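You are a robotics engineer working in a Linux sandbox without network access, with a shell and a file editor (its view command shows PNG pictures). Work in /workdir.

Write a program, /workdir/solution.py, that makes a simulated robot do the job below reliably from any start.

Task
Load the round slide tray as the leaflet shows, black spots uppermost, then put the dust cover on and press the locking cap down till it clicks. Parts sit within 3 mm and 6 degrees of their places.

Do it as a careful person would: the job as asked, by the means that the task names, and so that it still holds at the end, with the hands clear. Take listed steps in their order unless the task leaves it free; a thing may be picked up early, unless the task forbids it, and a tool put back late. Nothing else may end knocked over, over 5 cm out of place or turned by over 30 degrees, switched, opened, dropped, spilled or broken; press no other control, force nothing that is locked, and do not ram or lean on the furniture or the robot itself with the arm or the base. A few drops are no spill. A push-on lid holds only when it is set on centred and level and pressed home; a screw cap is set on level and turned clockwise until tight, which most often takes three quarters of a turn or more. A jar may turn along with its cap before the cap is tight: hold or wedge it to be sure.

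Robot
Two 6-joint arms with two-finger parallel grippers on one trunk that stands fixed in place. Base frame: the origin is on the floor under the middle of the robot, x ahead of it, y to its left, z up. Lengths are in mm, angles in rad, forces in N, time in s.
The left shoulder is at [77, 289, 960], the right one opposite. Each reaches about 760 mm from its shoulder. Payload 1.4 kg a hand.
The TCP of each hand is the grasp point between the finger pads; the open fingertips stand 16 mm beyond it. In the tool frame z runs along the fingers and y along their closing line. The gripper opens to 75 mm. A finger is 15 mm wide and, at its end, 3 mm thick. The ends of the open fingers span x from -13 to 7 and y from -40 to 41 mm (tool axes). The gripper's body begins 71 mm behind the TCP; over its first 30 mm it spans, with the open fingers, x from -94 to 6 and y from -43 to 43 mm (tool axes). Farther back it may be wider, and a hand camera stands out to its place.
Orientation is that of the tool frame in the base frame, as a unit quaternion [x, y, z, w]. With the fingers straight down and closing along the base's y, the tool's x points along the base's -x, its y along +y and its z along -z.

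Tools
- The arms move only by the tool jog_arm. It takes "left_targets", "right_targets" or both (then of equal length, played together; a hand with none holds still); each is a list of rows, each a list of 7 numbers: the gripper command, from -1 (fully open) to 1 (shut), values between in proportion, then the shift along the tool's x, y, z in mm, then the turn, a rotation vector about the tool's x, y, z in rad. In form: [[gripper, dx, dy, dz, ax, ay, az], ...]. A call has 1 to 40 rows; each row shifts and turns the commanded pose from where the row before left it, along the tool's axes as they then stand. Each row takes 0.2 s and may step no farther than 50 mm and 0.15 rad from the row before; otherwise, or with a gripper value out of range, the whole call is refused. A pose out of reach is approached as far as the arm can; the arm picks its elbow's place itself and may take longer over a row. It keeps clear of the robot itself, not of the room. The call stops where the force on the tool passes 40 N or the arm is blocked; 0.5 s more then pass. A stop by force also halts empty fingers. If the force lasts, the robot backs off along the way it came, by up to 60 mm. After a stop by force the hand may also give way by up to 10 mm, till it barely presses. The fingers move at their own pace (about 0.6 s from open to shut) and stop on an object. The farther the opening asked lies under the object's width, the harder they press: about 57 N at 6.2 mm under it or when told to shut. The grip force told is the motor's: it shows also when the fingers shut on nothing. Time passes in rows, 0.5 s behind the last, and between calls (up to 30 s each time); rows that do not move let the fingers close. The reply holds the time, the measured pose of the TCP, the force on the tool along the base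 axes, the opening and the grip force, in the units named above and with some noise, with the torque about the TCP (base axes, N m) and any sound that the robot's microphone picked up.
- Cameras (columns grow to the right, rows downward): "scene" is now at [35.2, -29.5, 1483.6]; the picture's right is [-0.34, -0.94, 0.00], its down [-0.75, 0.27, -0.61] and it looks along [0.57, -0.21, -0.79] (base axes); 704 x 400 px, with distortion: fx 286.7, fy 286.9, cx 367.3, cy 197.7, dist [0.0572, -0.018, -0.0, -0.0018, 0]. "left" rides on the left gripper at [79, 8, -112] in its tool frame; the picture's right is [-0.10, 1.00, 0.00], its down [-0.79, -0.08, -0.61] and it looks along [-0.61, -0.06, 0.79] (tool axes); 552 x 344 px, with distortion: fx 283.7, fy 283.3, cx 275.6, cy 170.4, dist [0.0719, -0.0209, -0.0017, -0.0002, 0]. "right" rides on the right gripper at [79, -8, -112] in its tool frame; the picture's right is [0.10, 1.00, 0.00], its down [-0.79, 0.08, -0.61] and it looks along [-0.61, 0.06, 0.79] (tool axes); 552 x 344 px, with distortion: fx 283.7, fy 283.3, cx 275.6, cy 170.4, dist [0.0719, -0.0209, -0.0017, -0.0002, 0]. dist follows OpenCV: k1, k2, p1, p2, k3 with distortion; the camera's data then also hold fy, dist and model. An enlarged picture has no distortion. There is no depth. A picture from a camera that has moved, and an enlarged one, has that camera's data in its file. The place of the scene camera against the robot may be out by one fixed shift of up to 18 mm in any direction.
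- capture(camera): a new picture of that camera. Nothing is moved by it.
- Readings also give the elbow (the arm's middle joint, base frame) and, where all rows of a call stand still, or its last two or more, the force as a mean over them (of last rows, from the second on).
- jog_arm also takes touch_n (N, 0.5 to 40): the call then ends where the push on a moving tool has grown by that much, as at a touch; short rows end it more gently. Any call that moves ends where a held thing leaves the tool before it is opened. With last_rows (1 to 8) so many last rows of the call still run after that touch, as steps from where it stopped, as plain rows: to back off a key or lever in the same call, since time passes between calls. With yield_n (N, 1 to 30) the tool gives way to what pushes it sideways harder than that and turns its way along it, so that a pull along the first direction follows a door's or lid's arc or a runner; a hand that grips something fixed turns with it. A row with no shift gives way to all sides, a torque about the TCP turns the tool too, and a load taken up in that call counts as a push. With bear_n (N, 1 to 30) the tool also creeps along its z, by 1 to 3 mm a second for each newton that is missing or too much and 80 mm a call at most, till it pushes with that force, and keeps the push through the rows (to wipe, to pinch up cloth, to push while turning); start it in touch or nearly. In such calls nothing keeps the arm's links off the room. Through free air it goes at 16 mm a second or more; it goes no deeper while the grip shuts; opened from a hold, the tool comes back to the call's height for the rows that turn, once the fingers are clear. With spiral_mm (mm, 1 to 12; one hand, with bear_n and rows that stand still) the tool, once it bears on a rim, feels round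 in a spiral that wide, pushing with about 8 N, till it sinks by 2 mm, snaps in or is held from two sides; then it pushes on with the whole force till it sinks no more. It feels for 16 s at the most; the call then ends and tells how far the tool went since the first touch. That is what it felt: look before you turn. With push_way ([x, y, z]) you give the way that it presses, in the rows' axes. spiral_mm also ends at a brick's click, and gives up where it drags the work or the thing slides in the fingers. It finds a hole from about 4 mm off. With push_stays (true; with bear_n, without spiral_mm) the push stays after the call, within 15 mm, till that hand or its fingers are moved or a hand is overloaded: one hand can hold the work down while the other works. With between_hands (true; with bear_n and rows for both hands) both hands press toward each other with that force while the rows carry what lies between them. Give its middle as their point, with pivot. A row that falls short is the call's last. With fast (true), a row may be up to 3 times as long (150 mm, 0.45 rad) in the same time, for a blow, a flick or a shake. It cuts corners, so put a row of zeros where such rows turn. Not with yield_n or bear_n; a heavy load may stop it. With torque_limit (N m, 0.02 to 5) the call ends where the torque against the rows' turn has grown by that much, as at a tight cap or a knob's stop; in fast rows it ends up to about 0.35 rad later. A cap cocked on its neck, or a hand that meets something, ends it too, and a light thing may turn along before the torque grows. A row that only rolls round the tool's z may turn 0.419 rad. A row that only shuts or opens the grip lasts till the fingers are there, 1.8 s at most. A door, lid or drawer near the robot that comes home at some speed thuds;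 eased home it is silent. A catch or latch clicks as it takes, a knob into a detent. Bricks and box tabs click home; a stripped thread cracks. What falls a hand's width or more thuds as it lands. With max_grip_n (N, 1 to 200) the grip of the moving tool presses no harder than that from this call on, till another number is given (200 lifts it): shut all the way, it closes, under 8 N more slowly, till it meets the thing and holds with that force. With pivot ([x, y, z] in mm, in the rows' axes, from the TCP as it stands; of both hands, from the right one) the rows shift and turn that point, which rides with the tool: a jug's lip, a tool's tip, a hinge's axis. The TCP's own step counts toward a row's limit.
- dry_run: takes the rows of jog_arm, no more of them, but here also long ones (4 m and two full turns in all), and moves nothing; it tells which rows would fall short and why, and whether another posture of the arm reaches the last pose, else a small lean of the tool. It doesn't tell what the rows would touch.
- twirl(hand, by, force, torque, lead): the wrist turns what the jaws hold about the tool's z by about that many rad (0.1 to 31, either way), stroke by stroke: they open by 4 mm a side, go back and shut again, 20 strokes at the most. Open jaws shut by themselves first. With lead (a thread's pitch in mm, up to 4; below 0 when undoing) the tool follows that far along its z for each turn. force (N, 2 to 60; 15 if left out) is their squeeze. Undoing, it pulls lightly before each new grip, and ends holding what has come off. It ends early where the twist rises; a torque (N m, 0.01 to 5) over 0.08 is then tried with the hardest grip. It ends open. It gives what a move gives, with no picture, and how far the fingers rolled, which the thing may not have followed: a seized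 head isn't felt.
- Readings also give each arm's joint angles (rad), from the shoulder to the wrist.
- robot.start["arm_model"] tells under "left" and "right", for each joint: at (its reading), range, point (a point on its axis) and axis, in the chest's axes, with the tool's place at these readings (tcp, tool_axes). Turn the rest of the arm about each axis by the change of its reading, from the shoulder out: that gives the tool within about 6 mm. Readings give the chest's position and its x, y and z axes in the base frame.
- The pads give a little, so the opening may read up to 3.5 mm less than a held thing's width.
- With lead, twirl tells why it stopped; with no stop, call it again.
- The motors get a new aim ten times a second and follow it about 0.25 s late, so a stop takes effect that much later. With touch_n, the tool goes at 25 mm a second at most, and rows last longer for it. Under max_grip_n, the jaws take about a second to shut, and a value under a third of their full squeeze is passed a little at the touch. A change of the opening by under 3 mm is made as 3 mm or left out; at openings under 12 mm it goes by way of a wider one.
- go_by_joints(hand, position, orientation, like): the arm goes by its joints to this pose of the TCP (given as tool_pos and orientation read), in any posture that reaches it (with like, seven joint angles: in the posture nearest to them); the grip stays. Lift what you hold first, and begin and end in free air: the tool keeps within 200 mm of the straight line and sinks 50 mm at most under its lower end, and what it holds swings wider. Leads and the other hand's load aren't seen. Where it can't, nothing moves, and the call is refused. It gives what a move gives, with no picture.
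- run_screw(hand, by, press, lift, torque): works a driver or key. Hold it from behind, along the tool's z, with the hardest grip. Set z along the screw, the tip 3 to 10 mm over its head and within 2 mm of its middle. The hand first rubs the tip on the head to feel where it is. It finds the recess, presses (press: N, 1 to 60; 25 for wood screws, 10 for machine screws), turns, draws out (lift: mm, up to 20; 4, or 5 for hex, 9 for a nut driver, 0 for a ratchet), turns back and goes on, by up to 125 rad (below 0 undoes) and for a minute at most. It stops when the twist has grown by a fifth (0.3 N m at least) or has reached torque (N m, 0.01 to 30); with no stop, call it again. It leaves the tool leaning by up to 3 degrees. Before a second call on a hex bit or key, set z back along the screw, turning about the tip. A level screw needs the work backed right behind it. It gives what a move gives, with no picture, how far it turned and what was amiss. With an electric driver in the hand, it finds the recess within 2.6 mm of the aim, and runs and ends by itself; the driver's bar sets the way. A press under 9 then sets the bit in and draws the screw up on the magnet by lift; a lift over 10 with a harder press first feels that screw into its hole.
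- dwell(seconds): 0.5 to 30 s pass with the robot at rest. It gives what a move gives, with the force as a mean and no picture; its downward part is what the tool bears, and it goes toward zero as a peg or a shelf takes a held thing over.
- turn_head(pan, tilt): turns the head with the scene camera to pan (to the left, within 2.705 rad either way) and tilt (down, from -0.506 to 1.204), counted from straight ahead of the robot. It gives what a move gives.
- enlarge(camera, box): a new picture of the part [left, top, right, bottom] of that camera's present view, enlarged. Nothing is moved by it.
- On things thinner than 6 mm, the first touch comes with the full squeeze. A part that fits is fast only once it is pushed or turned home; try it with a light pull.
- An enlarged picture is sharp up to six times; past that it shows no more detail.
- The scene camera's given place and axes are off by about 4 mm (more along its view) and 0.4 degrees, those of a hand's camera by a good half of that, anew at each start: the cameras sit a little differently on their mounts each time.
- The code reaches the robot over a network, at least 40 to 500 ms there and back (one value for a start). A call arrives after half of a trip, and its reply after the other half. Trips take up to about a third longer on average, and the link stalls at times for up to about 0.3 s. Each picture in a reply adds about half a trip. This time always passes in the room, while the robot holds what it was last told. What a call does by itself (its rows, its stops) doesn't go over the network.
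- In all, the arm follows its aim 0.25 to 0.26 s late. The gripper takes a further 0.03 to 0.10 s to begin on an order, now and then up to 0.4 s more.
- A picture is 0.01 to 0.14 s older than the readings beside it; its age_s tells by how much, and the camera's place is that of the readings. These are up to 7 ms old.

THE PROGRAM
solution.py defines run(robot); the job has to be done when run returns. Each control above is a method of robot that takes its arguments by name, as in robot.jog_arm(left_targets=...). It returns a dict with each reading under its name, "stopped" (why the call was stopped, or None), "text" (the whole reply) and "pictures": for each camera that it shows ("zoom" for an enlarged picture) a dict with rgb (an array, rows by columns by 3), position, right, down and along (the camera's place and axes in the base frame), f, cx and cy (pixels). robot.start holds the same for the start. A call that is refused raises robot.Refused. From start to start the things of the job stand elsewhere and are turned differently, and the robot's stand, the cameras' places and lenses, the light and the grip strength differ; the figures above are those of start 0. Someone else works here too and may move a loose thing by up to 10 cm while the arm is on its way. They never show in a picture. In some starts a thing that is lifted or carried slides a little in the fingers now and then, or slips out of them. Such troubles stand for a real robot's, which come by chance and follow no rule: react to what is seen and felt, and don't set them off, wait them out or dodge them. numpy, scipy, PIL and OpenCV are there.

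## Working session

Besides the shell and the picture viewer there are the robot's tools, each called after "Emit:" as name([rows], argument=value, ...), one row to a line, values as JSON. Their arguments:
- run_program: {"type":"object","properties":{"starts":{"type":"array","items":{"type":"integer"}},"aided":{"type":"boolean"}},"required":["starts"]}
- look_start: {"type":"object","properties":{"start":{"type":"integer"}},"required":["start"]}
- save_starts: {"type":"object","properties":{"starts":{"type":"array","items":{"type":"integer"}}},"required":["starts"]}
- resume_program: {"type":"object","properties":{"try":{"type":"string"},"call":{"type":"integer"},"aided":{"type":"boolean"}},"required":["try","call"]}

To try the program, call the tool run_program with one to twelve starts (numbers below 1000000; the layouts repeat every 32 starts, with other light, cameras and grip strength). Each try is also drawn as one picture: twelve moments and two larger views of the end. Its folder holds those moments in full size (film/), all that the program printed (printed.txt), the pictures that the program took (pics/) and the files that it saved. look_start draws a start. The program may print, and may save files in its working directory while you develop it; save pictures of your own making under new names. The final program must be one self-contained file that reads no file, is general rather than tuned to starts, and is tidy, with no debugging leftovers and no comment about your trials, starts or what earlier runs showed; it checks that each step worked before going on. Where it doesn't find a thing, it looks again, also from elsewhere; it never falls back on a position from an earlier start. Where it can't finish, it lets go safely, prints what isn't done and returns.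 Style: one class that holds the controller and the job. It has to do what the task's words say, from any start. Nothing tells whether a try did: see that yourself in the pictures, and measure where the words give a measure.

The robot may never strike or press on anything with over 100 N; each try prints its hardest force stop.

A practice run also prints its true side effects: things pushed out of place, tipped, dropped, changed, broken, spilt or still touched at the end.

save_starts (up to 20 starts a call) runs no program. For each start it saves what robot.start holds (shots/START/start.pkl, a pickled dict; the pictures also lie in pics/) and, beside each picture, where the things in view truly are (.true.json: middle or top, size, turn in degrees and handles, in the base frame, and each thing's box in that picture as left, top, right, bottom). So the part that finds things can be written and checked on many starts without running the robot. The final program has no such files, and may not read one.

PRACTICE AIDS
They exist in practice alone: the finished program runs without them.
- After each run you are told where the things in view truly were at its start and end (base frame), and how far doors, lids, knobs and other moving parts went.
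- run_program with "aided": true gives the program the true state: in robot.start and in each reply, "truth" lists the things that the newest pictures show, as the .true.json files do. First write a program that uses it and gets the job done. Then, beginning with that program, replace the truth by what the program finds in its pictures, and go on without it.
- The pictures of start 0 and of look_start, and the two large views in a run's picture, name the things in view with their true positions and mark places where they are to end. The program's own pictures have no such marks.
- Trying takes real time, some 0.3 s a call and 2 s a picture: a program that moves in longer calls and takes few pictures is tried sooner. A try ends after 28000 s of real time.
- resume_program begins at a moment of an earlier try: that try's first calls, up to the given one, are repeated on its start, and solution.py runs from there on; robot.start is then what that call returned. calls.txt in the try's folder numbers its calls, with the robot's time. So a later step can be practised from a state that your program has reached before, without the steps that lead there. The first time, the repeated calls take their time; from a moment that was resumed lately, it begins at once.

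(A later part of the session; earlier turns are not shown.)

Emit:
run_program(starts=[957701,408000,350677,403300,531055,89439,895229,841520,419217,108485,571801], aided=false)

```text
start 957701: the program ran to its end; ended at 611 s after 409 calls; force stops 0; side effects: none; picture: runs/094_start957701/film.png
truly, at the start (base frame, mm): round slide tray middle [493.0, -115.0, 784.0], turned -48.0 degrees; blue slide middle [516.0, 155.0, 771.0], turned -103.0 degrees; yellow slide middle [541.0, 260.0, 771.0], turned -103.0 degrees; red slide middle [500.0, 85.0, 771.0], turned -103.0 degrees; white slide middle [558.0, 330.0, 771.0], turned -103.0 degrees; green slide middle [533.0, 225.0, 771.0], turned -103.0 degrees; orange slide middle [508.0, 120.0, 771.0], turned -103.0 degrees; purple slide middle [550.0, 295.0, 771.0], turned -103.0 degrees; pink slide middle [525.0, 190.0, 771.0], turned -103.0 degrees; dust cover middle [495.0, -364.0, 757.0], turned 97.0 degrees; locking cap middle [633.0, -343.0, 750.0], turned -44.0 degrees; black divider middle [445.0, 630.0, 756.0], turned -90.0 degrees; front cover middle [535.0, 630.0, 756.0], turned -90.0 degrees; yellow ticket pad middle [448.0, 800.0, 758.0], turned -90.0 degrees; ribbed board middle [535.0, 715.0, 747.0], turned -90.0 degrees; slide sorter middle [529.0, 207.0, 751.0], turned -103.0 degrees
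truly, at the end (base frame, mm): round slide tray middle [489.0, -117.0, 784.0], turned 65.0 degrees; blue slide middle [540.0, -141.0, 771.0], turned 66.0 degrees; yellow slide middle [522.0, -163.0, 771.0], turned 36.0 degrees; red slide middle [494.0, -174.0, 771.0], turned 5.0 degrees; white slide middle [465.0, -169.0, 771.0], turned -25.0 degrees; green slide middle [443.0, -150.0, 771.0], turned -55.0 degrees; orange slide middle [433.0, -123.0, 771.0], turned -85.0 degrees; purple slide middle [437.0, -94.0, 771.0], turned -115.0 degrees; pink slide middle [456.0, -71.0, 771.0], turned -145.0 degrees; dust cover middle [489.0, -117.0, 799.0], turned 137.0 degrees; locking cap middle [489.0, -117.0, 827.0], turned -17.0 degrees; black divider middle [445.0, 630.0, 756.0], turned -90.0 degrees
Mishap: the cover was moved.
Mishap: the cover slipped out of the right hand.
The tray is loaded, covered and locked.

start 408000: the program ran to its end; ended at 783 s after 422 calls; force stops 0; side effects: none; picture: runs/094_start408000/film.png
truly, at the start (base frame, mm): round slide tray middle [635.0, -96.0, 784.0], turned -56.0 degrees; blue slide middle [429.0, 7.0, 771.0], turned -60.0 degrees; yellow slide middle [375.0, 101.0, 771.0], turned -60.0 degrees; red slide middle [465.0, -55.0, 771.0], turned -60.0 degrees; white slide middle [339.0, 163.0, 771.0], turned -60.0 degrees; green slide middle [393.0, 69.0, 771.0], turned -60.0 degrees; orange slide middle [447.0, -24.0, 771.0], turned -60.0 degrees; purple slide middle [357.0, 132.0, 771.0], turned -60.0 degrees; pink slide middle [411.0, 38.0, 771.0], turned -60.0 degrees; dust cover middle [799.0, -282.0, 757.0], turned 28.0 degrees; locking cap middle [533.0, -191.0, 750.0],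 turned 95.0 degrees; slide sorter middle [402.0, 54.0, 751.0], turned -60.0 degrees; slide leaflet middle [570.0, 330.0, 873.0], turned -51.0 degrees; front cover middle [145.0, 470.0, 756.0], turned -45.0 degrees
truly, at the end (base frame, mm): round slide tray middle [639.0, -70.0, 784.0], turned 149.0 degrees; blue slide middle [668.0, -21.0, 771.0], turned 149.0 degrees; yellow slide middle [688.0, -43.0, 771.0], turned 119.0 degrees; red slide middle [695.0, -71.0, 771.0], turned 89.0 degrees; white slide middle [687.0, -99.0, 771.0], turned 59.0 degrees; green slide middle [666.0, -120.0, 771.0], turned 29.0 degrees; orange slide middle [638.0, -127.0, 771.0], turned -1.0 degrees; purple slide middle [610.0, -119.0, 771.0], turned -31.0 degrees; pink slide middle [589.0, -98.0, 771.0], turned -61.0 degrees; dust cover middle [639.0, -71.0, 799.0], turned 47.0 degrees; locking cap middle [639.0, -70.0, 827.0], turned 103.0 degrees; blue ticket pad middle [206.0, 532.0, 758.0], turned -45.0 degrees; front cover middle [145.0, 470.0, 756.0], turned -45.0 degrees; ribbed board middle [85.0, 530.0, 747.0], turned -45.0 degrees; box leaflet middle [220.0, 750.0, 873.0], turned 135.0 degrees
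The tray is loaded, covered and locked.

start 350677: the program ran to its end; ended at 646 s after 364 calls; force stops 0; side effects: none; picture: runs/094_start350677/film.png
truly, at the start (base frame, mm): round slide tray middle [446.0, -54.0, 784.0], turned 144.0 degrees; blue slide middle [471.0, 186.0, 771.0], turned -86.0 degrees; yellow slide middle [464.0, 293.0, 771.0], turned -86.0 degrees; red slide middle [476.0, 114.0, 771.0], turned -86.0 degrees; white slide middle [459.0, 365.0, 771.0], turned -86.0 degrees; green slide middle [466.0, 258.0, 771.0], turned -86.0 degrees; orange slide middle [474.0, 150.0, 771.0], turned -86.0 degrees; purple slide middle [461.0, 329.0, 771.0], turned -86.0 degrees; pink slide middle [469.0, 222.0, 771.0], turned -86.0 degrees; dust cover middle [509.0, -408.0, 757.0], turned -175.0 degrees; locking cap middle [548.0, -252.0, 750.0], turned -166.0 degrees; black divider middle [395.0, 680.0, 756.0], turned -90.0 degrees; front cover middle [485.0, 680.0, 756.0], turned -90.0 degrees; slide sorter middle [468.0, 240.0, 751.0], turned -86.0 degrees; ribbed board middle [485.0, 765.0, 747.0], turned -90.0 degrees; blue ticket pad middle [572.0, 680.0, 758.0], turned -90.0 degrees
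truly, at the end (base frame, mm): round slide tray middle [442.0, -52.0, 784.0], turned 48.0 degrees; blue slide middle [485.0, -89.0, 771.0], turned 48.0 degrees; yellow slide middle [460.0, -105.0, 771.0], turned 18.0 degrees; red slide middle [431.0, -108.0, 771.0], turned -12.0 degrees; white slide middle [405.0, -94.0, 771.0], turned -41.0 degrees; green slide middle [388.0, -70.0, 771.0], turned -72.0 degrees; orange slide middle [386.0, -40.0, 771.0], turned -101.0 degrees; purple slide middle [399.0, -15.0, 771.0], turned -132.0 degrees; pink slide middle [424.0, 2.0, 771.0], turned -162.0 degrees; dust cover middle [442.0, -51.0, 799.0], turned -126.0 degrees; locking cap middle [442.0, -52.0, 827.0], turned -138.0 degrees; black divider middle [395.0, 680.0, 756.0], turned -90.0 degrees
The tray is loaded, covered and locked.

start 403300: the program ran to its end; ended at 594 s after 375 calls; force stops 0; side effects: none; picture: runs/094_start403300/film.png
truly, at the start (base frame, mm): round slide tray middle [496.0, -119.0, 784.0], turned -171.0 degrees; blue slide middle [506.0, 112.0, 771.0], turned -112.0 degrees; yellow slide middle [546.0, 212.0, 771.0], turned -112.0 degrees; red slide middle [480.0, 45.0, 771.0], turned -112.0 degrees; white slide middle [573.0, 279.0, 771.0], turned -112.0 degrees; green slide middle [533.0, 179.0, 771.0], turned -112.0 degrees; orange slide middle [493.0, 78.0, 771.0], turned -112.0 degrees; purple slide middle [560.0, 245.0, 771.0], turned -112.0 degrees; pink slide middle [520.0, 145.0, 771.0], turned -112.0 degrees; dust cover middle [521.0, -457.0, 757.0], turned -158.0 degrees; locking cap middle [573.0, -272.0, 750.0], turned 41.0 degrees; black divider middle [445.0, 630.0, 756.0], turned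 -90.0 degrees; front cover middle [535.0, 630.0, 756.0], turned -90.0 degrees; ribbed board middle [535.0, 715.0, 747.0], turned -90.0 degrees; yellow ticket pad middle [448.0, 800.0, 758.0], turned -90.0 degrees
truly, at the end (base frame, mm): round slide tray middle [493.0, -118.0, 784.0], turned 65.0 degrees; blue slide middle [544.0, -143.0, 771.0], turned 65.0 degrees; yellow slide middle [525.0, -165.0, 771.0], turned 35.0 degrees; red slide middle [497.0, -175.0, 771.0], turned 5.0 degrees; white slide middle [468.0, -169.0, 771.0], turned -25.0 degrees; green slide middle [446.0, -150.0, 771.0], turned -56.0 degrees; orange slide middle [436.0, -123.0, 771.0], turned -85.0 degrees; purple slide middle [442.0, -94.0, 771.0], turned -115.0 degrees; pink slide middle [461.0, -71.0, 771.0], turned -145.0 degrees; dust cover middle [493.0, -118.0, 799.0], turned -116.0 degrees; locking cap middle [493.0, -118.0, 827.0], turned 61.0 degrees; black divider middle [445.0, 630.0, 756.0], turned -90.0 degrees
The tray is loaded, covered and locked.

start 531055: the program ran to its end; ended at 641 s after 377 calls; force stops 0; side effects: none; picture: runs/094_start531055/film.png
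truly, at the start (base frame, mm): round slide tray middle [430.0, -194.0, 784.0], turned -112.0 degrees; blue slide middle [519.0, 61.0, 771.0], turned -153.0 degrees; yellow slide middle [615.0, 111.0, 771.0], turned -153.0 degrees; red slide middle [455.0, 28.0, 771.0], turned -153.0 degrees; white slide middle [678.0, 144.0, 771.0], turned -153.0 degrees; green slide middle [583.0, 95.0, 771.0], turned -153.0 degrees; orange slide middle [487.0, 45.0, 771.0], turned -153.0 degrees; purple slide middle [646.0, 128.0, 771.0], turned -153.0 degrees; pink slide middle [551.0, 78.0, 771.0], turned -153.0 degrees; dust cover middle [184.0, -435.0, 757.0], turned -61.0 degrees; locking cap middle [249.0, -286.0, 750.0], turned 90.0 degrees; type leaflet middle [468.0, -503.0, 873.0], turned 45.0 degrees; slide sorter middle [567.0, 86.0, 751.0], turned -153.0 degrees
truly, at the end (base frame, mm): round slide tray middle [427.0, -195.0, 784.0], turned 67.0 degrees; blue slide middle [479.0, -218.0, 771.0], turned 67.0 degrees; yellow slide middle [461.0, -241.0, 771.0], turned 37.0 degrees; red slide middle [434.0, -252.0, 771.0], turned 7.0 degrees; white slide middle [405.0, -248.0, 771.0], turned -23.0 degrees; green slide middle [382.0, -229.0, 771.0], turned -53.0 degrees; orange slide middle [371.0, -202.0, 771.0], turned -83.0 degrees; purple slide middle [374.0, -173.0, 771.0], turned -113.0 degrees; pink slide middle [393.0, -150.0, 771.0], turned -143.0 degrees; dust cover middle [427.0, -194.0, 799.0], turned -9.0 degrees; locking cap middle [427.0, -195.0, 827.0], turned 42.0 degrees; type leaflet middle [468.0, -503.0, 873.0], turned 45.0 degrees
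The tray is loaded, covered and locked.

start 89439: the program ran to its end; ended at 618 s after 388 calls; force stops 0; side effects: none; picture: runs/094_start89439/film.png
truly, at the start (base frame, mm): round slide tray middle [471.0, -74.0, 784.0], turned 92.0 degrees; blue slide middle [516.0, 191.0, 771.0], turned -89.0 degrees; yellow slide middle [514.0, 299.0, 771.0], turned -89.0 degrees; red slide middle [517.0, 119.0, 771.0], turned -89.0 degrees; white slide middle [512.0, 371.0, 771.0], turned -89.0 degrees; green slide middle [514.0, 263.0, 771.0], turned -89.0 degrees; orange slide middle [516.0, 155.0, 771.0], turned -89.0 degrees; purple slide middle [513.0, 335.0, 771.0], turned -89.0 degrees; pink slide middle [515.0, 227.0, 771.0], turned -89.0 degrees; dust cover middle [511.0, -318.0, 757.0], turned -95.0 degrees; locking cap middle [368.0, -292.0, 750.0], turned 166.0 degrees; black divider middle [395.0, 680.0, 756.0], turned -90.0 degrees; front cover middle [485.0, 680.0, 756.0], turned -90.0 degrees
truly, at the end (base frame, mm): round slide tray middle [470.0, -78.0, 784.0], turned 105.0 degrees; blue slide middle [526.0, -64.0, 771.0], turned 105.0 degrees; yellow slide middle [525.0, -93.0, 771.0], turned 75.0 degrees; red slide middle [510.0, -118.0, 771.0], turned 45.0 degrees; white slide middle [485.0, -133.0, 771.0], turned 15.0 degrees; green slide middle [455.0, -134.0, 771.0], turned -15.0 degrees; orange slide middle [431.0, -119.0, 771.0], turned -45.0 degrees; purple slide middle [416.0, -93.0, 771.0], turned -75.0 degrees; pink slide middle [416.0, -63.0, 771.0], turned -105.0 degrees; dust cover middle [471.0, -78.0, 799.0], turned -64.0 degrees; locking cap middle [470.0, -78.0, 827.0], turned -166.0 degrees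; black divider middle [395.0, 680.0, 756.0], turned -90.0 degrees
The tray is loaded, covered and locked.

start 895229: the program ran to its end; ended at 633 s after 397 calls; force stops 0; side effects: none; picture: runs/094_start895229/film.png
truly, at the start (base frame, mm): round slide tray middle [393.0, -172.0, 784.0], turned -172.0 degrees; blue slide middle [511.0, 75.0, 771.0], turned -67.0 degrees; yellow slide middle [468.0, 174.0, 771.0], turned -67.0 degrees; red slide middle [539.0, 8.0, 771.0], turned -67.0 degrees; white slide middle [440.0, 240.0, 771.0], turned -67.0 degrees; green slide middle [482.0, 141.0, 771.0], turned -67.0 degrees; orange slide middle [525.0, 42.0, 771.0], turned -67.0 degrees; purple slide middle [454.0, 207.0, 771.0], turned -67.0 degrees; pink slide middle [496.0, 108.0, 771.0], turned -67.0 degrees; dust cover middle [447.0, -464.0, 757.0], turned -79.0 degrees; locking cap middle [567.0, -211.0, 750.0], turned -47.0 degrees; black divider middle [395.0, 580.0, 756.0], turned -90.0 degrees; front cover middle [485.0, 580.0, 756.0], turned -90.0 degrees; ribbed board middle [485.0, 665.0, 747.0], turned -90.0 degrees; yellow ticket pad middle [398.0, 750.0, 758.0], turned -90.0 degrees; blue ticket pad middle [572.0, 580.0, 758.0], turned -90.0 degrees
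truly, at the end (base frame, mm): round slide tray middle [389.0, -174.0, 784.0], turned 65.0 degrees; blue slide middle [441.0, -198.0, 771.0], turned 65.0 degrees; yellow slide middle [423.0, -220.0, 771.0], turned 35.0 degrees; red slide middle [394.0, -231.0, 771.0], turned 5.0 degrees; white slide middle [365.0, -225.0, 771.0], turned -25.0 degrees; green slide middle [342.0, -207.0, 771.0], turned -55.0 degrees; orange slide middle [332.0, -178.0, 771.0], turned -85.0 degrees; purple slide middle [338.0, -150.0, 771.0], turned -115.0 degrees; pink slide middle [356.0, -127.0, 771.0], turned -145.0 degrees; dust cover middle [390.0, -174.0, 799.0], turned -35.0 degrees; locking cap middle [389.0, -174.0, 827.0], turned -37.0 degrees; black divider middle [395.0, 580.0, 756.0], turned -90.0 degrees; front cover middle [485.0, 580.0, 756.0], turned -90.0 degrees
The tray is loaded, covered and locked.

start 841520: the program ran to its end; ended at 611 s after 377 calls; force stops 0; side effects: none; picture: runs/094_start841520/film.png
truly, at the start (base frame, mm): round slide tray middle [522.0, -200.0, 784.0], turned -9.0 degrees; blue slide middle [508.0, 93.0, 771.0], turned -91.0 degrees; yellow slide middle [510.0, 201.0, 771.0], turned -91.0 degrees; red slide middle [507.0, 21.0, 771.0], turned -91.0 degrees; white slide middle [512.0, 273.0, 771.0], turned -91.0 degrees; green slide middle [510.0, 165.0, 771.0], turned -91.0 degrees; orange slide middle [507.0, 57.0, 771.0], turned -91.0 degrees; purple slide middle [511.0, 237.0, 771.0], turned -91.0 degrees; pink slide middle [509.0, 129.0, 771.0], turned -91.0 degrees; dust cover middle [507.0, -469.0, 757.0], turned 138.0 degrees; locking cap middle [452.0, -36.0, 750.0], turned -36.0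 degrees; black divider middle [444.0, 630.0, 756.0], turned -90.0 degrees; slide sorter middle [509.0, 147.0, 751.0], turned -91.0 degrees; front cover middle [535.0, 630.0, 756.0], turned -90.0 degrees; yellow ticket pad middle [448.0, 800.0, 758.0], turned -90.0 degrees; ribbed board middle [535.0, 715.0, 747.0], turned -90.0 degrees
truly, at the end (base frame, mm): round slide tray middle [434.0, -213.0, 784.0], turned 46.0 degrees; blue slide middle [475.0, -253.0, 771.0], turned 46.0 degrees; yellow slide middle [450.0, -268.0, 771.0], turned 16.0 degrees; red slide middle [421.0, -268.0, 771.0], turned -14.0 degrees; white slide middle [395.0, -254.0, 771.0], turned -44.0 degrees; green slide middle [380.0, -229.0, 771.0], turned -74.0 degrees; orange slide middle [380.0, -200.0, 771.0], turned -104.0 degrees; purple slide middle [394.0, -174.0, 771.0], turned -134.0 degrees; pink slide middle [419.0, -159.0, 771.0], turned -164.0 degrees; dust cover middle [435.0, -213.0, 799.0], turned 171.0 degrees; locking cap middle [434.0, -213.0, 827.0], turned -57.0 degrees; black divider middle [444.0, 630.0, 756.0], turned -90.0 degrees
Mishap: the tray is not where it was.
The tray is loaded, covered and locked.

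start 419217: the program ran to its end; ended at 598 s after 385 calls; force stops 0; side effects: none; picture: runs/094_start419217/film.png
truly, at the start (base frame, mm): round slide tray middle [509.0, -75.0, 784.0], turned -175.0 degrees; blue slide middle [457.0, 223.0, 771.0], turned -98.0 degrees; yellow slide middle [472.0, 330.0, 771.0], turned -98.0 degrees; red slide middle [447.0, 152.0, 771.0], turned -98.0 degrees; white slide middle [482.0, 402.0, 771.0], turned -98.0 degrees; green slide middle [467.0, 295.0, 771.0], turned -98.0 degrees; orange slide middle [452.0, 188.0, 771.0], turned -98.0 degrees; purple slide middle [477.0, 366.0, 771.0], turned -98.0 degrees; pink slide middle [462.0, 259.0, 771.0], turned -98.0 degrees; dust cover middle [460.0, -364.0, 757.0], turned -131.0 degrees; locking cap middle [334.0, -23.0, 750.0], turned 84.0 degrees; black divider middle [395.0, 680.0, 756.0], turned -90.0 degrees; front cover middle [485.0, 680.0, 756.0], turned -90.0 degrees; slide sorter middle [464.0, 277.0, 751.0], turned -98.0 degrees; ribbed board middle [485.0, 765.0, 747.0], turned -90.0 degrees; yellow ticket pad middle [398.0, 850.0, 758.0], turned -90.0 degrees
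truly, at the end (base frame, mm): round slide tray middle [507.0, -75.0, 784.0], turned 100.0 degrees; blue slide middle [562.0, -65.0, 771.0], turned 100.0 degrees; yellow slide middle [560.0, -94.0, 771.0], turned 70.0 degrees; red slide middle [543.0, -118.0, 771.0], turned 40.0 degrees; white slide middle [516.0, -130.0, 771.0], turned 10.0 degrees; green slide middle [487.0, -128.0, 771.0], turned -20.0 degrees; orange slide middle [463.0, -111.0, 771.0], turned -50.0 degrees; purple slide middle [451.0, -84.0, 771.0], turned -80.0 degrees; pink slide middle [453.0, -54.0, 771.0], turned -110.0 degrees; dust cover middle [507.0, -75.0, 799.0], turned -95.0 degrees; locking cap middle [507.0, -75.0, 827.0], turned 66.0 degrees; black divider middle [395.0, 680.0, 756.0], turned -90.0 degrees
The tray is loaded, covered and locked.

start 108485: the program ran to its end; ended at 676 s after 386 calls; force stops 0; side effects: none; picture: runs/094_start108485/film.png
truly, at the start (base frame, mm): round slide tray middle [493.0, -115.0, 784.0], turned -48.0 degrees; blue slide middle [516.0, 155.0, 771.0], turned -103.0 degrees; yellow slide middle [541.0, 260.0, 771.0], turned -103.0 degrees; red slide middle [500.0, 85.0, 771.0], turned -103.0 degrees; white slide middle [558.0, 330.0, 771.0], turned -103.0 degrees; green slide middle [533.0, 225.0, 771.0], turned -103.0 degrees; orange slide middle [508.0, 120.0, 771.0], turned -103.0 degrees; purple slide middle [550.0, 295.0, 771.0], turned -103.0 degrees; pink slide middle [525.0, 190.0, 771.0], turned -103.0 degrees; dust cover middle [495.0, -364.0, 757.0], turned 97.0 degrees; locking cap middle [633.0, -343.0, 750.0], turned -44.0 degrees; black divider middle [445.0, 630.0, 756.0], turned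 -90.0 degrees; front cover middle [535.0, 630.0, 756.0], turned -90.0 degrees; yellow ticket pad middle [448.0, 800.0, 758.0], turned -90.0 degrees; ribbed board middle [535.0, 715.0, 747.0], turned -90.0 degrees; slide sorter middle [529.0, 207.0, 751.0], turned -103.0 degrees
truly, at the end (base frame, mm): round slide tray middle [490.0, -114.0, 784.0], turned 42.0 degrees; blue slide middle [527.0, -156.0, 771.0], turned 42.0 degrees; yellow slide middle [501.0, -169.0, 771.0], turned 12.0 degrees; red slide middle [472.0, -168.0, 771.0], turned -18.0 degrees; white slide middle [448.0, -152.0, 771.0], turned -48.0 degrees; green slide middle [434.0, -125.0, 771.0], turned -78.0 degrees; orange slide middle [436.0, -97.0, 771.0], turned -108.0 degrees; purple slide middle [452.0, -71.0, 771.0], turned -138.0 degrees; pink slide middle [478.0, -59.0, 771.0], turned -168.0 degrees; dust cover middle [491.0, -114.0, 799.0], turned 128.0 degrees; locking cap middle [490.0, -114.0, 827.0], turned -16.0 degrees; black divider middle [445.0, 630.0, 756.0], turned -90.0 degrees
The tray is loaded, covered and locked.

start 571801: the program ran to its end; ended at 652 s after 377 calls; force stops 0; side effects: none; picture: runs/094_start571801/film.png
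truly, at the start (base frame, mm): round slide tray middle [520.0, -152.0, 784.0], turned -119.0 degrees; blue slide middle [537.0, 97.0, 771.0], turned -102.0 degrees; yellow slide middle [560.0, 202.0, 771.0], turned -102.0 degrees; red slide middle [522.0, 26.0, 771.0], turned -102.0 degrees; white slide middle [575.0, 273.0, 771.0], turned -102.0 degrees; green slide middle [552.0, 167.0, 771.0], turned -102.0 degrees; orange slide middle [529.0, 62.0, 771.0], turned -102.0 degrees; purple slide middle [567.0, 238.0, 771.0], turned -102.0 degrees; pink slide middle [544.0, 132.0, 771.0], turned -102.0 degrees; dust cover middle [559.0, -405.0, 757.0], turned -77.0 degrees; locking cap middle [415.0, -305.0, 750.0], turned 116.0 degrees; black divider middle [445.0, 630.0, 756.0], turned -90.0 degrees; front cover middle [535.0, 630.0, 756.0], turned -90.0 degrees; slide sorter middle [548.0, 150.0, 751.0], turned -102.0 degrees; ribbed board middle [535.0, 715.0, 747.0], turned -90.0 degrees; yellow ticket pad middle [448.0, 800.0, 758.0], turned -90.0 degrees
truly, at the end (base frame, mm): round slide tray middle [522.0, -157.0, 784.0], turned 94.0 degrees; blue slide middle [578.0, -153.0, 771.0], turned 94.0 degrees; yellow slide middle [572.0, -181.0, 771.0], turned 65.0 degrees; red slide middle [553.0, -204.0, 771.0], turned 34.0 degrees; white slide middle [526.0, -214.0, 771.0], turned 4.0 degrees; green slide middle [496.0, -208.0, 771.0], turned -26.0 degrees; orange slide middle [474.0, -188.0, 771.0], turned -56.0 degrees; purple slide middle [465.0, -160.0, 771.0], turned -86.0 degrees; pink slide middle [470.0, -132.0, 771.0], turned -116.0 degrees; dust cover middle [521.0, -157.0, 799.0], turned -48.0 degrees; locking cap middle [522.0, -157.0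, 827.0], turned 135.0 degrees; black divider middle [445.0, 630.0, 756.0], turned -90.0 degrees
The tray is loaded, covered and locked.
```

```bash
cd /workdir; cmp solution.py dev/final_d.py && echo same; wc solution.py; ls runs | tail -15
```

```text
same
 1911 12314 99559 solution.py
090_start78626
091_start78626
092_start916936
093_start916936
094_start108485
094_start350677
094_start403300
094_start408000
094_start419217
094_start531055
094_start571801
094_start841520
094_start89439
094_start895229
094_start957701
```

Emit:
run_program(starts=[199779,690797,600103,192266,470466,601726,142995,13734,773916,483201,501723], aided=false)

```text
start 199779: the program ran to its end; ended at 653 s after 364 calls; force stops 0; side effects: none; picture: runs/095_start199779/film.png
truly, at the start (base frame, mm): round slide tray middle [466.0, -107.0, 784.0], turned 4.0 degrees; blue slide middle [512.0, 143.0, 771.0], turned -89.0 degrees; yellow slide middle [510.0, 251.0, 771.0], turned -89.0 degrees; red slide middle [514.0, 71.0, 771.0], turned -89.0 degrees; white slide middle [508.0, 323.0, 771.0], turned -89.0 degrees; green slide middle [511.0, 215.0, 771.0], turned -89.0 degrees; orange slide middle [513.0, 107.0, 771.0], turned -89.0 degrees; purple slide middle [509.0, 287.0, 771.0], turned -89.0 degrees; pink slide middle [512.0, 179.0, 771.0], turned -89.0 degrees; dust cover middle [447.0, -388.0, 757.0], turned 17.0 degrees; locking cap middle [320.0, -184.0, 750.0], turned -154.0 degrees; black divider middle [394.0, 630.0, 756.0], turned -90.0 degrees; front cover middle [485.0, 630.0, 756.0], turned -90.0 degrees; slide sorter middle [511.0, 197.0, 751.0], turned -89.0 degrees; ribbed board middle [485.0, 715.0, 747.0], turned -90.0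 degrees; yellow ticket pad middle [398.0, 800.0, 758.0], turned -90.0 degrees
truly, at the end (base frame, mm): round slide tray middle [463.0, -106.0, 784.0], turned 73.0 degrees; blue slide middle [517.0, -122.0, 771.0], turned 73.0 degrees; yellow slide middle [502.0, -148.0, 771.0], turned 43.0 degrees; red slide middle [476.0, -161.0, 771.0], turned 13.0 degrees; white slide middle [447.0, -160.0, 771.0], turned -17.0 degrees; green slide middle [421.0, -145.0, 771.0], turned -47.0 degrees; orange slide middle [408.0, -119.0, 771.0], turned -77.0 degrees; purple slide middle [409.0, -89.0, 771.0], turned -107.0 degrees; pink slide middle [425.0, -65.0, 771.0], turned -137.0 degrees; dust cover middle [464.0, -106.0, 799.0], turned 51.0 degrees; locking cap middle [463.0, -106.0, 827.0], turned -153.0 degrees; black divider middle [394.0, 630.0, 756.0], turned -90.0 degrees; front cover middle [485.0, 630.0, 756.0], turned -90.0 degrees
The tray is loaded, covered and locked.

start 690797: the program ran to its end; ended at 626 s after 388 calls; force stops 0; side effects: none; picture: runs/095_start690797/film.png
truly, at the start (base frame, mm): round slide tray middle [378.0, -191.0, 784.0], turned 61.0 degrees; blue slide middle [537.0, 69.0, 771.0], turned -75.0 degrees; yellow slide middle [508.0, 173.0, 771.0], turned -75.0 degrees; red slide middle [556.0, 0.0, 771.0], turned -75.0 degrees; white slide middle [489.0, 243.0, 771.0], turned -75.0 degrees; green slide middle [518.0, 139.0, 771.0], turned -75.0 degrees; orange slide middle [547.0, 34.0, 771.0], turned -75.0 degrees; purple slide middle [499.0, 208.0, 771.0], turned -75.0 degrees; pink slide middle [527.0, 104.0, 771.0], turned -75.0 degrees; dust cover middle [478.0, -460.0, 757.0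], turned -100.0 degrees; locking cap middle [564.0, -172.0, 750.0], turned 158.0 degrees; black divider middle [395.0, 580.0, 756.0], turned -90.0 degrees; front cover middle [485.0, 580.0, 756.0], turned -90.0 degrees; ribbed board middle [485.0, 665.0, 747.0], turned -90.0 degrees; yellow ticket pad middle [398.0, 750.0, 758.0], turned -90.0 degrees; blue ticket pad middle [572.0, 580.0, 758.0], turned -90.0 degrees
truly, at the end (base frame, mm): round slide tray middle [372.0, -191.0, 784.0], turned 52.0 degrees; blue slide middle [417.0, -225.0, 771.0], turned 52.0 degrees; yellow slide middle [393.0, -243.0, 771.0], turned 22.0 degrees; red slide middle [364.0, -246.0, 771.0], turned -8.0 degrees; white slide middle [337.0, -236.0, 771.0], turned -38.0 degrees; green slide middle [320.0, -212.0, 771.0], turned -68.0 degrees; orange slide middle [316.0, -183.0, 771.0], turned -98.0 degrees; purple slide middle [327.0, -156.0, 771.0], turned -128.0 degrees; pink slide middle [351.0, -138.0, 771.0], turned -158.0 degrees; dust cover middle [372.0, -191.0, 799.0], turned -60.0 degrees; locking cap middle [372.0, -191.0, 827.0], turned 162.0 degrees; black divider middle [395.0, 580.0, 756.0], turned -90.0 degrees; front cover middle [485.0, 580.0, 756.0], turned -90.0 degrees
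The tray is loaded, covered and locked.

start 600103: the program ran to its end; ended at 721 s after 414 calls; force stops 0; side effects: none; picture: runs/095_start600103/film.png
truly, at the start (base frame, mm): round slide tray middle [483.0, -157.0, 784.0], turned -84.0 degrees; blue slide middle [490.0, 111.0, 771.0], turned -65.0 degrees; yellow slide middle [444.0, 208.0, 771.0], turned -65.0 degrees; red slide middle [520.0, 45.0, 771.0], turned -65.0 degrees; white slide middle [414.0, 274.0, 771.0], turned -65.0 degrees; green slide middle [459.0, 176.0, 771.0], turned -65.0 degrees; orange slide middle [505.0, 78.0, 771.0], turned -65.0 degrees; purple slide middle [429.0, 241.0, 771.0], turned -65.0 degrees; pink slide middle [475.0, 143.0, 771.0], turned -65.0 degrees; dust cover middle [459.0, -449.0, 757.0], turned 71.0 degrees; locking cap middle [304.0, -270.0, 750.0], turned 82.0 degrees; black divider middle [395.0, 580.0, 756.0], turned -90.0 degrees; front cover middle [485.0, 580.0, 756.0], turned -90.0 degrees; ribbed board middle [485.0, 665.0, 747.0], turned -90.0 degrees; yellow ticket pad middle [398.0, 750.0, 758.0], turned -90.0 degrees; slide sorter middle [467.0, 160.0, 751.0], turned -65.0 degrees
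truly, at the end (base frame, mm): round slide tray middle [539.0, -167.0, 784.0], turned 159.0 degrees; blue slide middle [560.0, -114.0, 771.0], turned 159.0 degrees; yellow slide middle [584.0, -132.0, 771.0], turned 129.0 degrees; red slide middle [595.0, -159.0, 771.0], turned 99.0 degrees; white slide middle [592.0, -188.0, 771.0], turned 69.0 degrees; green slide middle [575.0, -211.0, 771.0], turned 39.0 degrees; orange slide middle [548.0, -223.0, 771.0], turned 9.0 degrees; purple slide middle [519.0, -220.0, 771.0], turned -21.0 degrees; pink slide middle [495.0, -203.0, 771.0], turned -51.0 degrees; dust cover middle [540.0, -166.0, 799.0], turned 107.0 degrees; locking cap middle [539.0, -167.0, 827.0], turned 61.0 degrees; black divider middle [395.0, 580.0, 756.0], turned -90.0 degrees; front cover middle [485.0, 580.0, 756.0], turned -90.0 degrees
Mishap: the tray was moved.
The tray is loaded, covered and locked.

start 192266: the program ran to its end; ended at 623 s after 387 calls; force stops 0; side effects: none; picture: runs/095_start192266/film.png
truly, at the start (base frame, mm): round slide tray middle [441.0, -117.0, 784.0], turned 76.0 degrees; blue slide middle [504.0, 182.0, 771.0], turned -83.0 degrees; yellow slide middle [490.0, 289.0, 771.0], turned -83.0 degrees; red slide middle [513.0, 111.0, 771.0], turned -83.0 degrees; white slide middle [481.0, 361.0, 771.0], turned -83.0 degrees; green slide middle [495.0, 253.0, 771.0], turned -83.0 degrees; orange slide middle [509.0, 146.0, 771.0], turned -83.0 degrees; purple slide middle [486.0, 325.0, 771.0], turned -83.0 degrees; pink slide middle [499.0, 218.0, 771.0], turned -83.0 degrees; dust cover middle [411.0, -366.0, 757.0], turned -104.0 degrees; locking cap middle [590.0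, -184.0, 750.0], turned 153.0 degrees; black divider middle [395.0, 680.0, 756.0], turned -90.0 degrees; front cover middle [485.0, 680.0, 756.0], turned -90.0 degrees; slide sorter middle [497.0, 236.0, 751.0], turned -83.0 degrees; ribbed board middle [485.0, 765.0, 747.0], turned -90.0 degrees; blue ticket pad middle [572.0, 680.0, 758.0], turned -90.0 degrees
truly, at the end (base frame, mm): round slide tray middle [438.0, -117.0, 784.0], turned 71.0 degrees; blue slide middle [492.0, -135.0, 771.0], turned 71.0 degrees; yellow slide middle [475.0, -160.0, 771.0], turned 41.0 degrees; red slide middle [448.0, -173.0, 771.0], turned 11.0 degrees; white slide middle [419.0, -171.0, 771.0], turned -19.0 degrees; green slide middle [395.0, -154.0, 771.0], turned -49.0 degrees; orange slide middle [382.0, -128.0, 771.0], turned -79.0 degrees; purple slide middle [385.0, -98.0, 771.0], turned -109.0 degrees; pink slide middle [402.0, -74.0, 771.0], turned -139.0 degrees; dust cover middle [439.0, -117.0, 799.0], turned -67.0 degrees; locking cap middle [438.0, -117.0, 827.0], turned 167.0 degrees; black divider middle [395.0, 680.0, 756.0], turned -90.0 degrees
The tray is loaded, covered and locked.

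start 470466: the program ran to its end; ended at 575 s after 358 calls; force stops 0; side effects: none; picture: runs/095_start470466/film.png
truly, at the start (base frame, mm): round slide tray middle [512.0, -29.0, 784.0], turned -136.0 degrees; blue slide middle [523.0, 234.0, 771.0], turned -110.0 degrees; yellow slide middle [560.0, 336.0, 771.0], turned -110.0 degrees; red slide middle [499.0, 166.0, 771.0], turned -110.0 degrees; white slide middle [585.0, 403.0, 771.0], turned -110.0 degrees; green slide middle [548.0, 302.0, 771.0], turned -110.0 degrees; orange slide middle [511.0, 200.0, 771.0], turned -110.0 degrees; purple slide middle [572.0, 370.0, 771.0], turned -110.0 degrees; pink slide middle [536.0, 268.0, 771.0], turned -110.0 degrees; dust cover middle [553.0, -307.0, 757.0], turned -74.0 degrees; locking cap middle [398.0, -245.0, 750.0], turned 12.0 degrees; black divider middle [444.0, 730.0, 756.0], turned -90.0 degrees
truly, at the end (base frame, mm): round slide tray middle [515.0, -29.0, 784.0], turned 51.0 degrees; blue slide middle [559.0, -64.0, 771.0], turned 51.0 degrees; yellow slide middle [535.0, -82.0, 771.0], turned 21.0 degrees; red slide middle [506.0, -84.0, 771.0], turned -9.0 degrees; white slide middle [479.0, -73.0, 771.0], turned -39.0 degrees; green slide middle [461.0, -49.0, 771.0], turned -69.0 degrees; orange slide middle [459.0, -20.0, 771.0], turned -99.0 degrees; purple slide middle [471.0, 7.0, 771.0], turned -129.0 degrees; pink slide middle [495.0, 24.0, 771.0], turned -159.0 degrees; dust cover middle [516.0, -28.0, 799.0], turned -41.0 degrees; locking cap middle [515.0, -29.0, 827.0], turned 34.0 degrees
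The tray is loaded, covered and locked.

start 601726: the program ran to its end; ended at 678 s after 408 calls; force stops 0; side effects: none; picture: runs/095_start601726/film.png
truly, at the start (base frame, mm): round slide tray middle [520.0, -206.0, 784.0], turned -69.0 degrees; blue slide middle [521.0, 70.0, 771.0], turned -82.0 degrees; yellow slide middle [507.0, 177.0, 771.0], turned -82.0 degrees; red slide middle [531.0, -1.0, 771.0], turned -82.0 degrees; white slide middle [497.0, 248.0, 771.0], turned -82.0 degrees; green slide middle [512.0, 141.0, 771.0], turned -82.0 degrees; orange slide middle [526.0, 34.0, 771.0], turned -82.0 degrees; purple slide middle [502.0, 213.0, 771.0], turned -82.0 degrees; pink slide middle [517.0, 106.0, 771.0], turned -82.0 degrees; dust cover middle [496.0, -567.0, 757.0], turned 2.0 degrees; locking cap middle [372.0, -343.0, 750.0], turned -48.0 degrees; black divider middle [445.0, 530.0, 756.0], turned -90.0 degrees; front cover middle [535.0, 530.0, 756.0], turned -90.0 degrees; yellow ticket pad middle [448.0, 700.0, 758.0], turned -90.0 degrees; ribbed board middle [535.0, 615.0, 747.0], turned -90.0 degrees; blue ticket pad middle [622.0, 530.0, 758.0], turned -90.0 degrees
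truly, at the end (base frame, mm): round slide tray middle [515.0, -207.0, 784.0], turned 54.0 degrees; blue slide middle [562.0, -241.0, 771.0], turned 54.0 degrees; yellow slide middle [538.0, -260.0, 771.0], turned 24.0 degrees; red slide middle [509.0, -264.0, 771.0], turned -6.0 degrees; white slide middle [481.0, -254.0, 771.0], turned -36.0 degrees; green slide middle [462.0, -231.0, 771.0], turned -66.0 degrees; orange slide middle [459.0, -201.0, 771.0], turned -96.0 degrees; purple slide middle [469.0, -174.0, 771.0], turned -126.0 degrees; pink slide middle [492.0, -155.0, 771.0], turned -156.0 degrees; dust cover middle [516.0, -207.0, 799.0], turned 42.0 degrees; locking cap middle [515.0, -207.0, 827.0], turned -28.0 degrees; black divider middle [445.0, 530.0, 756.0], turned -90.0 degrees; yellow ticket pad middle [448.0, 700.0, 758.0], turned -90.0 degrees; front cover middle [535.0, 530.0, 756.0], turned -90.0 degrees
Mishap: the cover slipped out of the right hand.
The tray is loaded, covered and locked.

start 142995: the program ran to its end; ended at 679 s after 371 calls; force stops 0; side effects: none; picture: runs/095_start142995/film.png
truly, at the start (base frame, mm): round slide tray middle [531.0, -141.0, 784.0], turned -95.0 degrees; blue slide middle [470.0, 116.0, 771.0], turned -78.0 degrees; yellow slide middle [448.0, 222.0, 771.0], turned -78.0 degrees; red slide middle [485.0, 46.0, 771.0], turned -78.0 degrees; white slide middle [433.0, 292.0, 771.0], turned -78.0 degrees; green slide middle [455.0, 186.0, 771.0], turned -78.0 degrees; orange slide middle [478.0, 81.0, 771.0], turned -78.0 degrees; purple slide middle [440.0, 257.0, 771.0], turned -78.0 degrees; pink slide middle [463.0, 151.0, 771.0], turned -78.0 degrees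; dust cover middle [511.0, -383.0, 757.0], turned -136.0 degrees; locking cap middle [397.0, -149.0, 750.0], turned -46.0 degrees; slide sorter middle [459.0, 169.0, 751.0], turned -78.0 degrees
truly, at the end (base frame, mm): round slide tray middle [527.0, -143.0, 784.0], turned 73.0 degrees; blue slide middle [581.0, -160.0, 771.0], turned 73.0 degrees; yellow slide middle [565.0, -184.0, 771.0], turned 42.0 degrees; red slide middle [540.0, -198.0, 771.0], turned 12.0 degrees; white slide middle [510.0, -198.0, 771.0], turned -17.0 degrees; green slide middle [485.0, -181.0, 771.0], turned -47.0 degrees; orange slide middle [472.0, -155.0, 771.0], turned -77.0 degrees; purple slide middle [473.0, -126.0, 771.0], turned -108.0 degrees; pink slide middle [488.0, -100.0, 771.0], turned -137.0 degrees; dust cover middle [528.0, -143.0, 799.0], turned -108.0 degrees; locking cap middle [527.0, -143.0, 827.0], turned -126.0 degrees; black divider middle [445.0, 580.0, 756.0], turned -90.0 degrees
The tray is loaded, covered and locked.

start 13734: the program ran to its end; ended at 775 s after 402 calls; force stops 0; side effects: none; picture: runs/095_start13734/film.png
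truly, at the start (base frame, mm): round slide tray middle [620.0, -76.0, 784.0], turned -60.0 degrees; blue slide middle [453.0, 91.0, 771.0], turned -50.0 degrees; yellow slide middle [383.0, 174.0, 771.0], turned -50.0 degrees; red slide middle [499.0, 36.0, 771.0], turned -50.0 degrees; white slide middle [336.0, 229.0, 771.0], turned -50.0 degrees; green slide middle [406.0, 146.0, 771.0], turned -50.0 degrees; orange slide middle [476.0, 64.0, 771.0], turned -50.0 degrees; purple slide middle [360.0, 201.0, 771.0], turned -50.0 degrees; pink slide middle [429.0, 119.0, 771.0], turned -50.0 degrees; dust cover middle [795.0, -302.0, 757.0], turned 2.0 degrees; locking cap middle [538.0, -207.0, 750.0], turned -89.0 degrees; slide sorter middle [418.0, 133.0, 751.0], turned -50.0 degrees; slide leaflet middle [555.0, 335.0, 873.0], turned -42.0 degrees; front cover middle [74.0, 470.0, 756.0], turned -45.0 degrees
truly, at the end (base frame, mm): round slide tray middle [621.0, -77.0, 784.0], turned 124.0 degrees; blue slide middle [667.0, -45.0, 771.0], turned 124.0 degrees; yellow slide middle [677.0, -73.0, 771.0], turned 94.0 degrees; red slide middle [671.0, -102.0, 771.0], turned 64.0 degrees; white slide middle [653.0, -124.0, 771.0], turned 34.0 degrees; green slide middle [625.0, -133.0, 771.0], turned 4.0 degrees; orange slide middle [597.0, -128.0, 771.0], turned -26.0 degrees; purple slide middle [574.0, -109.0, 771.0], turned -56.0 degrees; pink slide middle [564.0, -81.0, 771.0], turned -86.0 degrees; dust cover middle [620.0, -78.0, 799.0], turned 23.0 degrees; locking cap middle [621.0, -77.0, 827.0], turned -78.0 degrees; blue ticket pad middle [136.0, 532.0, 758.0], turned -45.0 degrees; box leaflet middle [149.0, 750.0, 873.0], turned 135.0 degrees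; ribbed board middle [14.0, 530.0, 747.0], turned -45.0 degrees; yellow ticket pad middle [-107.0, 529.0, 758.0], turned -45.0 degrees
The tray is loaded, covered and locked.

start 773916: the program ran to its end; ended at 586 s after 372 calls; force stops 0; side effects: none; picture: runs/095_start773916/film.png
truly, at the start (base frame, mm): round slide tray middle [504.0, -149.0, 784.0], turned -63.0 degrees; blue slide middle [458.0, 144.0, 771.0], turned -76.0 degrees; yellow slide middle [431.0, 249.0, 771.0], turned -76.0 degrees; red slide middle [475.0, 74.0, 771.0], turned -76.0 degrees; white slide middle [413.0, 319.0, 771.0], turned -76.0 degrees; green slide middle [440.0, 214.0, 771.0], turned -76.0 degrees; orange slide middle [466.0, 109.0, 771.0], turned -76.0 degrees; purple slide middle [422.0, 284.0, 771.0], turned -76.0 degrees; pink slide middle [449.0, 179.0, 771.0], turned -76.0 degrees; dust cover middle [476.0, -437.0, 757.0], turned 61.0 degrees; locking cap middle [355.0, -107.0, 750.0], turned -171.0 degrees; black divider middle [445.0, 630.0, 756.0], turned -90.0 degrees; slide sorter middle [444.0, 197.0, 751.0], turned -76.0 degrees; front cover middle [535.0, 630.0, 756.0], turned -90.0 degrees; yellow ticket pad middle [448.0, 800.0, 758.0], turned -90.0 degrees
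truly, at the end (base frame, mm): round slide tray middle [499.0, -147.0, 784.0], turned 63.0 degrees; blue slide middle [549.0, -173.0, 771.0], turned 63.0 degrees; yellow slide middle [529.0, -195.0, 771.0], turned 33.0 degrees; red slide middle [501.0, -203.0, 771.0], turned 3.0 degrees; white slide middle [473.0, -197.0, 771.0], turned -27.0 degrees; green slide middle [450.0, -178.0, 771.0], turned -58.0 degrees; orange slide middle [442.0, -150.0, 771.0], turned -87.0 degrees; purple slide middle [448.0, -121.0, 771.0], turned -118.0 degrees; pink slide middle [468.0, -99.0, 771.0], turned -148.0 degrees; dust cover middle [499.0, -147.0, 799.0], turned 98.0 degrees; locking cap middle [499.0, -147.0, 827.0], turned 175.0 degrees; black divider middle [445.0, 630.0, 756.0], turned -90.0 degrees
The tray is loaded, covered and locked.

start 483201: the program ran to its end; ended at 668 s after 437 calls; force stops 0; side effects: none; picture: runs/095_start483201/film.png
truly, at the start (base frame, mm): round slide tray middle [574.0, -101.0, 784.0], turned 41.0 degrees; blue slide middle [369.0, 0.0, 771.0], turned -66.0 degrees; yellow slide middle [325.0, 98.0, 771.0], turned -66.0 degrees; red slide middle [398.0, -66.0, 771.0], turned -66.0 degrees; white slide middle [296.0, 164.0, 771.0], turned -66.0 degrees; green slide middle [340.0, 66.0, 771.0], turned -66.0 degrees; orange slide middle [384.0, -33.0, 771.0], turned -66.0 degrees; purple slide middle [310.0, 131.0, 771.0], turned -66.0 degrees; pink slide middle [354.0, 33.0, 771.0], turned -66.0 degrees; dust cover middle [757.0, -277.0, 757.0], turned -42.0 degrees; locking cap middle [484.0, -193.0, 750.0], turned 30.0 degrees; slide sorter middle [347.0, 49.0, 751.0], turned -66.0 degrees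; slide leaflet middle [534.0, 285.0, 873.0], turned -49.0 degrees
truly, at the end (base frame, mm): round slide tray middle [572.0, -104.0, 784.0], turned 154.0 degrees; blue slide middle [597.0, -53.0, 771.0], turned 154.0 degrees; yellow slide middle [620.0, -72.0, 771.0], turned 124.0 degrees; red slide middle [630.0, -100.0, 771.0], turned 94.0 degrees; white slide middle [624.0, -129.0, 771.0], turned 64.0 degrees; green slide middle [605.0, -152.0, 771.0], turned 34.0 degrees; orange slide middle [577.0, -162.0, 771.0], turned 4.0 degrees; purple slide middle [547.0, -156.0, 771.0], turned -26.0 degrees; pink slide middle [525.0, -136.0, 771.0], turned -56.0 degrees; dust cover middle [573.0, -104.0, 799.0], turned -17.0 degrees; locking cap middle [572.0, -104.0, 827.0], turned 21.0 degrees; blue ticket pad middle [136.0, 532.0, 758.0], turned -45.0 degrees; box leaflet middle [149.0, 750.0, 873.0], turned 135.0 degrees; ribbed board middle [14.0, 530.0, 747.0], turned -45.0 degrees; slide leaflet middle [534.0, 285.0, 873.0], turned -49.0 degrees
Mishap: the cover slipped out of the right hand.
The tray is loaded, covered and locked.

start 501723: the program ran to its end; ended at 695 s after 391 calls; force stops 0; side effects: none; picture: runs/095_start501723/film.png
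truly, at the start (base frame, mm): round slide tray middle [518.0, -122.0, 784.0], turned -67.0 degrees; blue slide middle [504.0, 151.0, 771.0], turned -73.0 degrees; yellow slide middle [472.0, 254.0, 771.0], turned -73.0 degrees; red slide middle [525.0, 82.0, 771.0], turned -73.0 degrees; white slide middle [451.0, 323.0, 771.0], turned -73.0 degrees; green slide middle [483.0, 220.0, 771.0], turned -73.0 degrees; orange slide middle [515.0, 117.0, 771.0], turned -73.0 degrees; purple slide middle [461.0, 289.0, 771.0], turned -73.0 degrees; pink slide middle [493.0, 186.0, 771.0], turned -73.0 degrees; dust cover middle [526.0, -423.0, 757.0], turned -73.0 degrees; locking cap middle [357.0, -343.0, 750.0], turned 95.0 degrees; slide sorter middle [488.0, 203.0, 751.0], turned -73.0 degrees
truly, at the end (base frame, mm): round slide tray middle [513.0, -118.0, 784.0], turned 58.0 degrees; blue slide middle [562.0, -149.0, 771.0], turned 58.0 degrees; yellow slide middle [540.0, -168.0, 771.0], turned 28.0 degrees; red slide middle [512.0, -175.0, 771.0], turned -2.0 degrees; white slide middle [484.0, -167.0, 771.0], turned -32.0 degrees; green slide middle [463.0, -145.0, 771.0], turned -62.0 degrees; orange slide middle [456.0, -116.0, 771.0], turned -92.0 degrees; purple slide middle [465.0, -88.0, 771.0], turned -122.0 degrees; pink slide middle [487.0, -68.0, 771.0], turned -152.0 degrees; dust cover middle [514.0, -118.0, 799.0], turned -37.0 degrees; locking cap middle [513.0, -118.0, 827.0], turned 124.0 degrees; black divider middle [445.0, 630.0, 756.0], turned -90.0 degrees
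The tray is loaded, covered and locked.
```

```bash
cd /workdir; cmp solution.py dev/final_d.py && echo same; ls runs | tail -12; for d in runs/095_*; do echo "== $d"; cat $d/printed.txt; done
```

```text
same
094_start957701
095_start13734
095_start142995
095_start192266
095_start199779
095_start470466
095_start483201
095_start501723
095_start600103
095_start601726
095_start690797
095_start773916
== runs/095_start13734
The tray is loaded, covered and locked.
== runs/095_start142995
The tray is loaded, covered and locked.
== runs/095_start192266
The tray is loaded, covered and locked.
== runs/095_start199779
The tray is loaded, covered and locked.
== runs/095_start470466
The tray is loaded, covered and locked.
== runs/095_start483201
Mishap: the cover slipped out of the right hand.
The tray is loaded, covered and locked.
== runs/095_start501723
The tray is loaded, covered and locked.
== runs/095_start600103
Mishap: the tray was moved.
The tray is loaded, covered and locked.
== runs/095_start601726
Mishap: the cover slipped out of the right hand.
The tray is loaded, covered and locked.
== runs/095_start690797
The tray is loaded, covered and locked.
== runs/095_start773916
The tray is loaded, covered and locked.
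```

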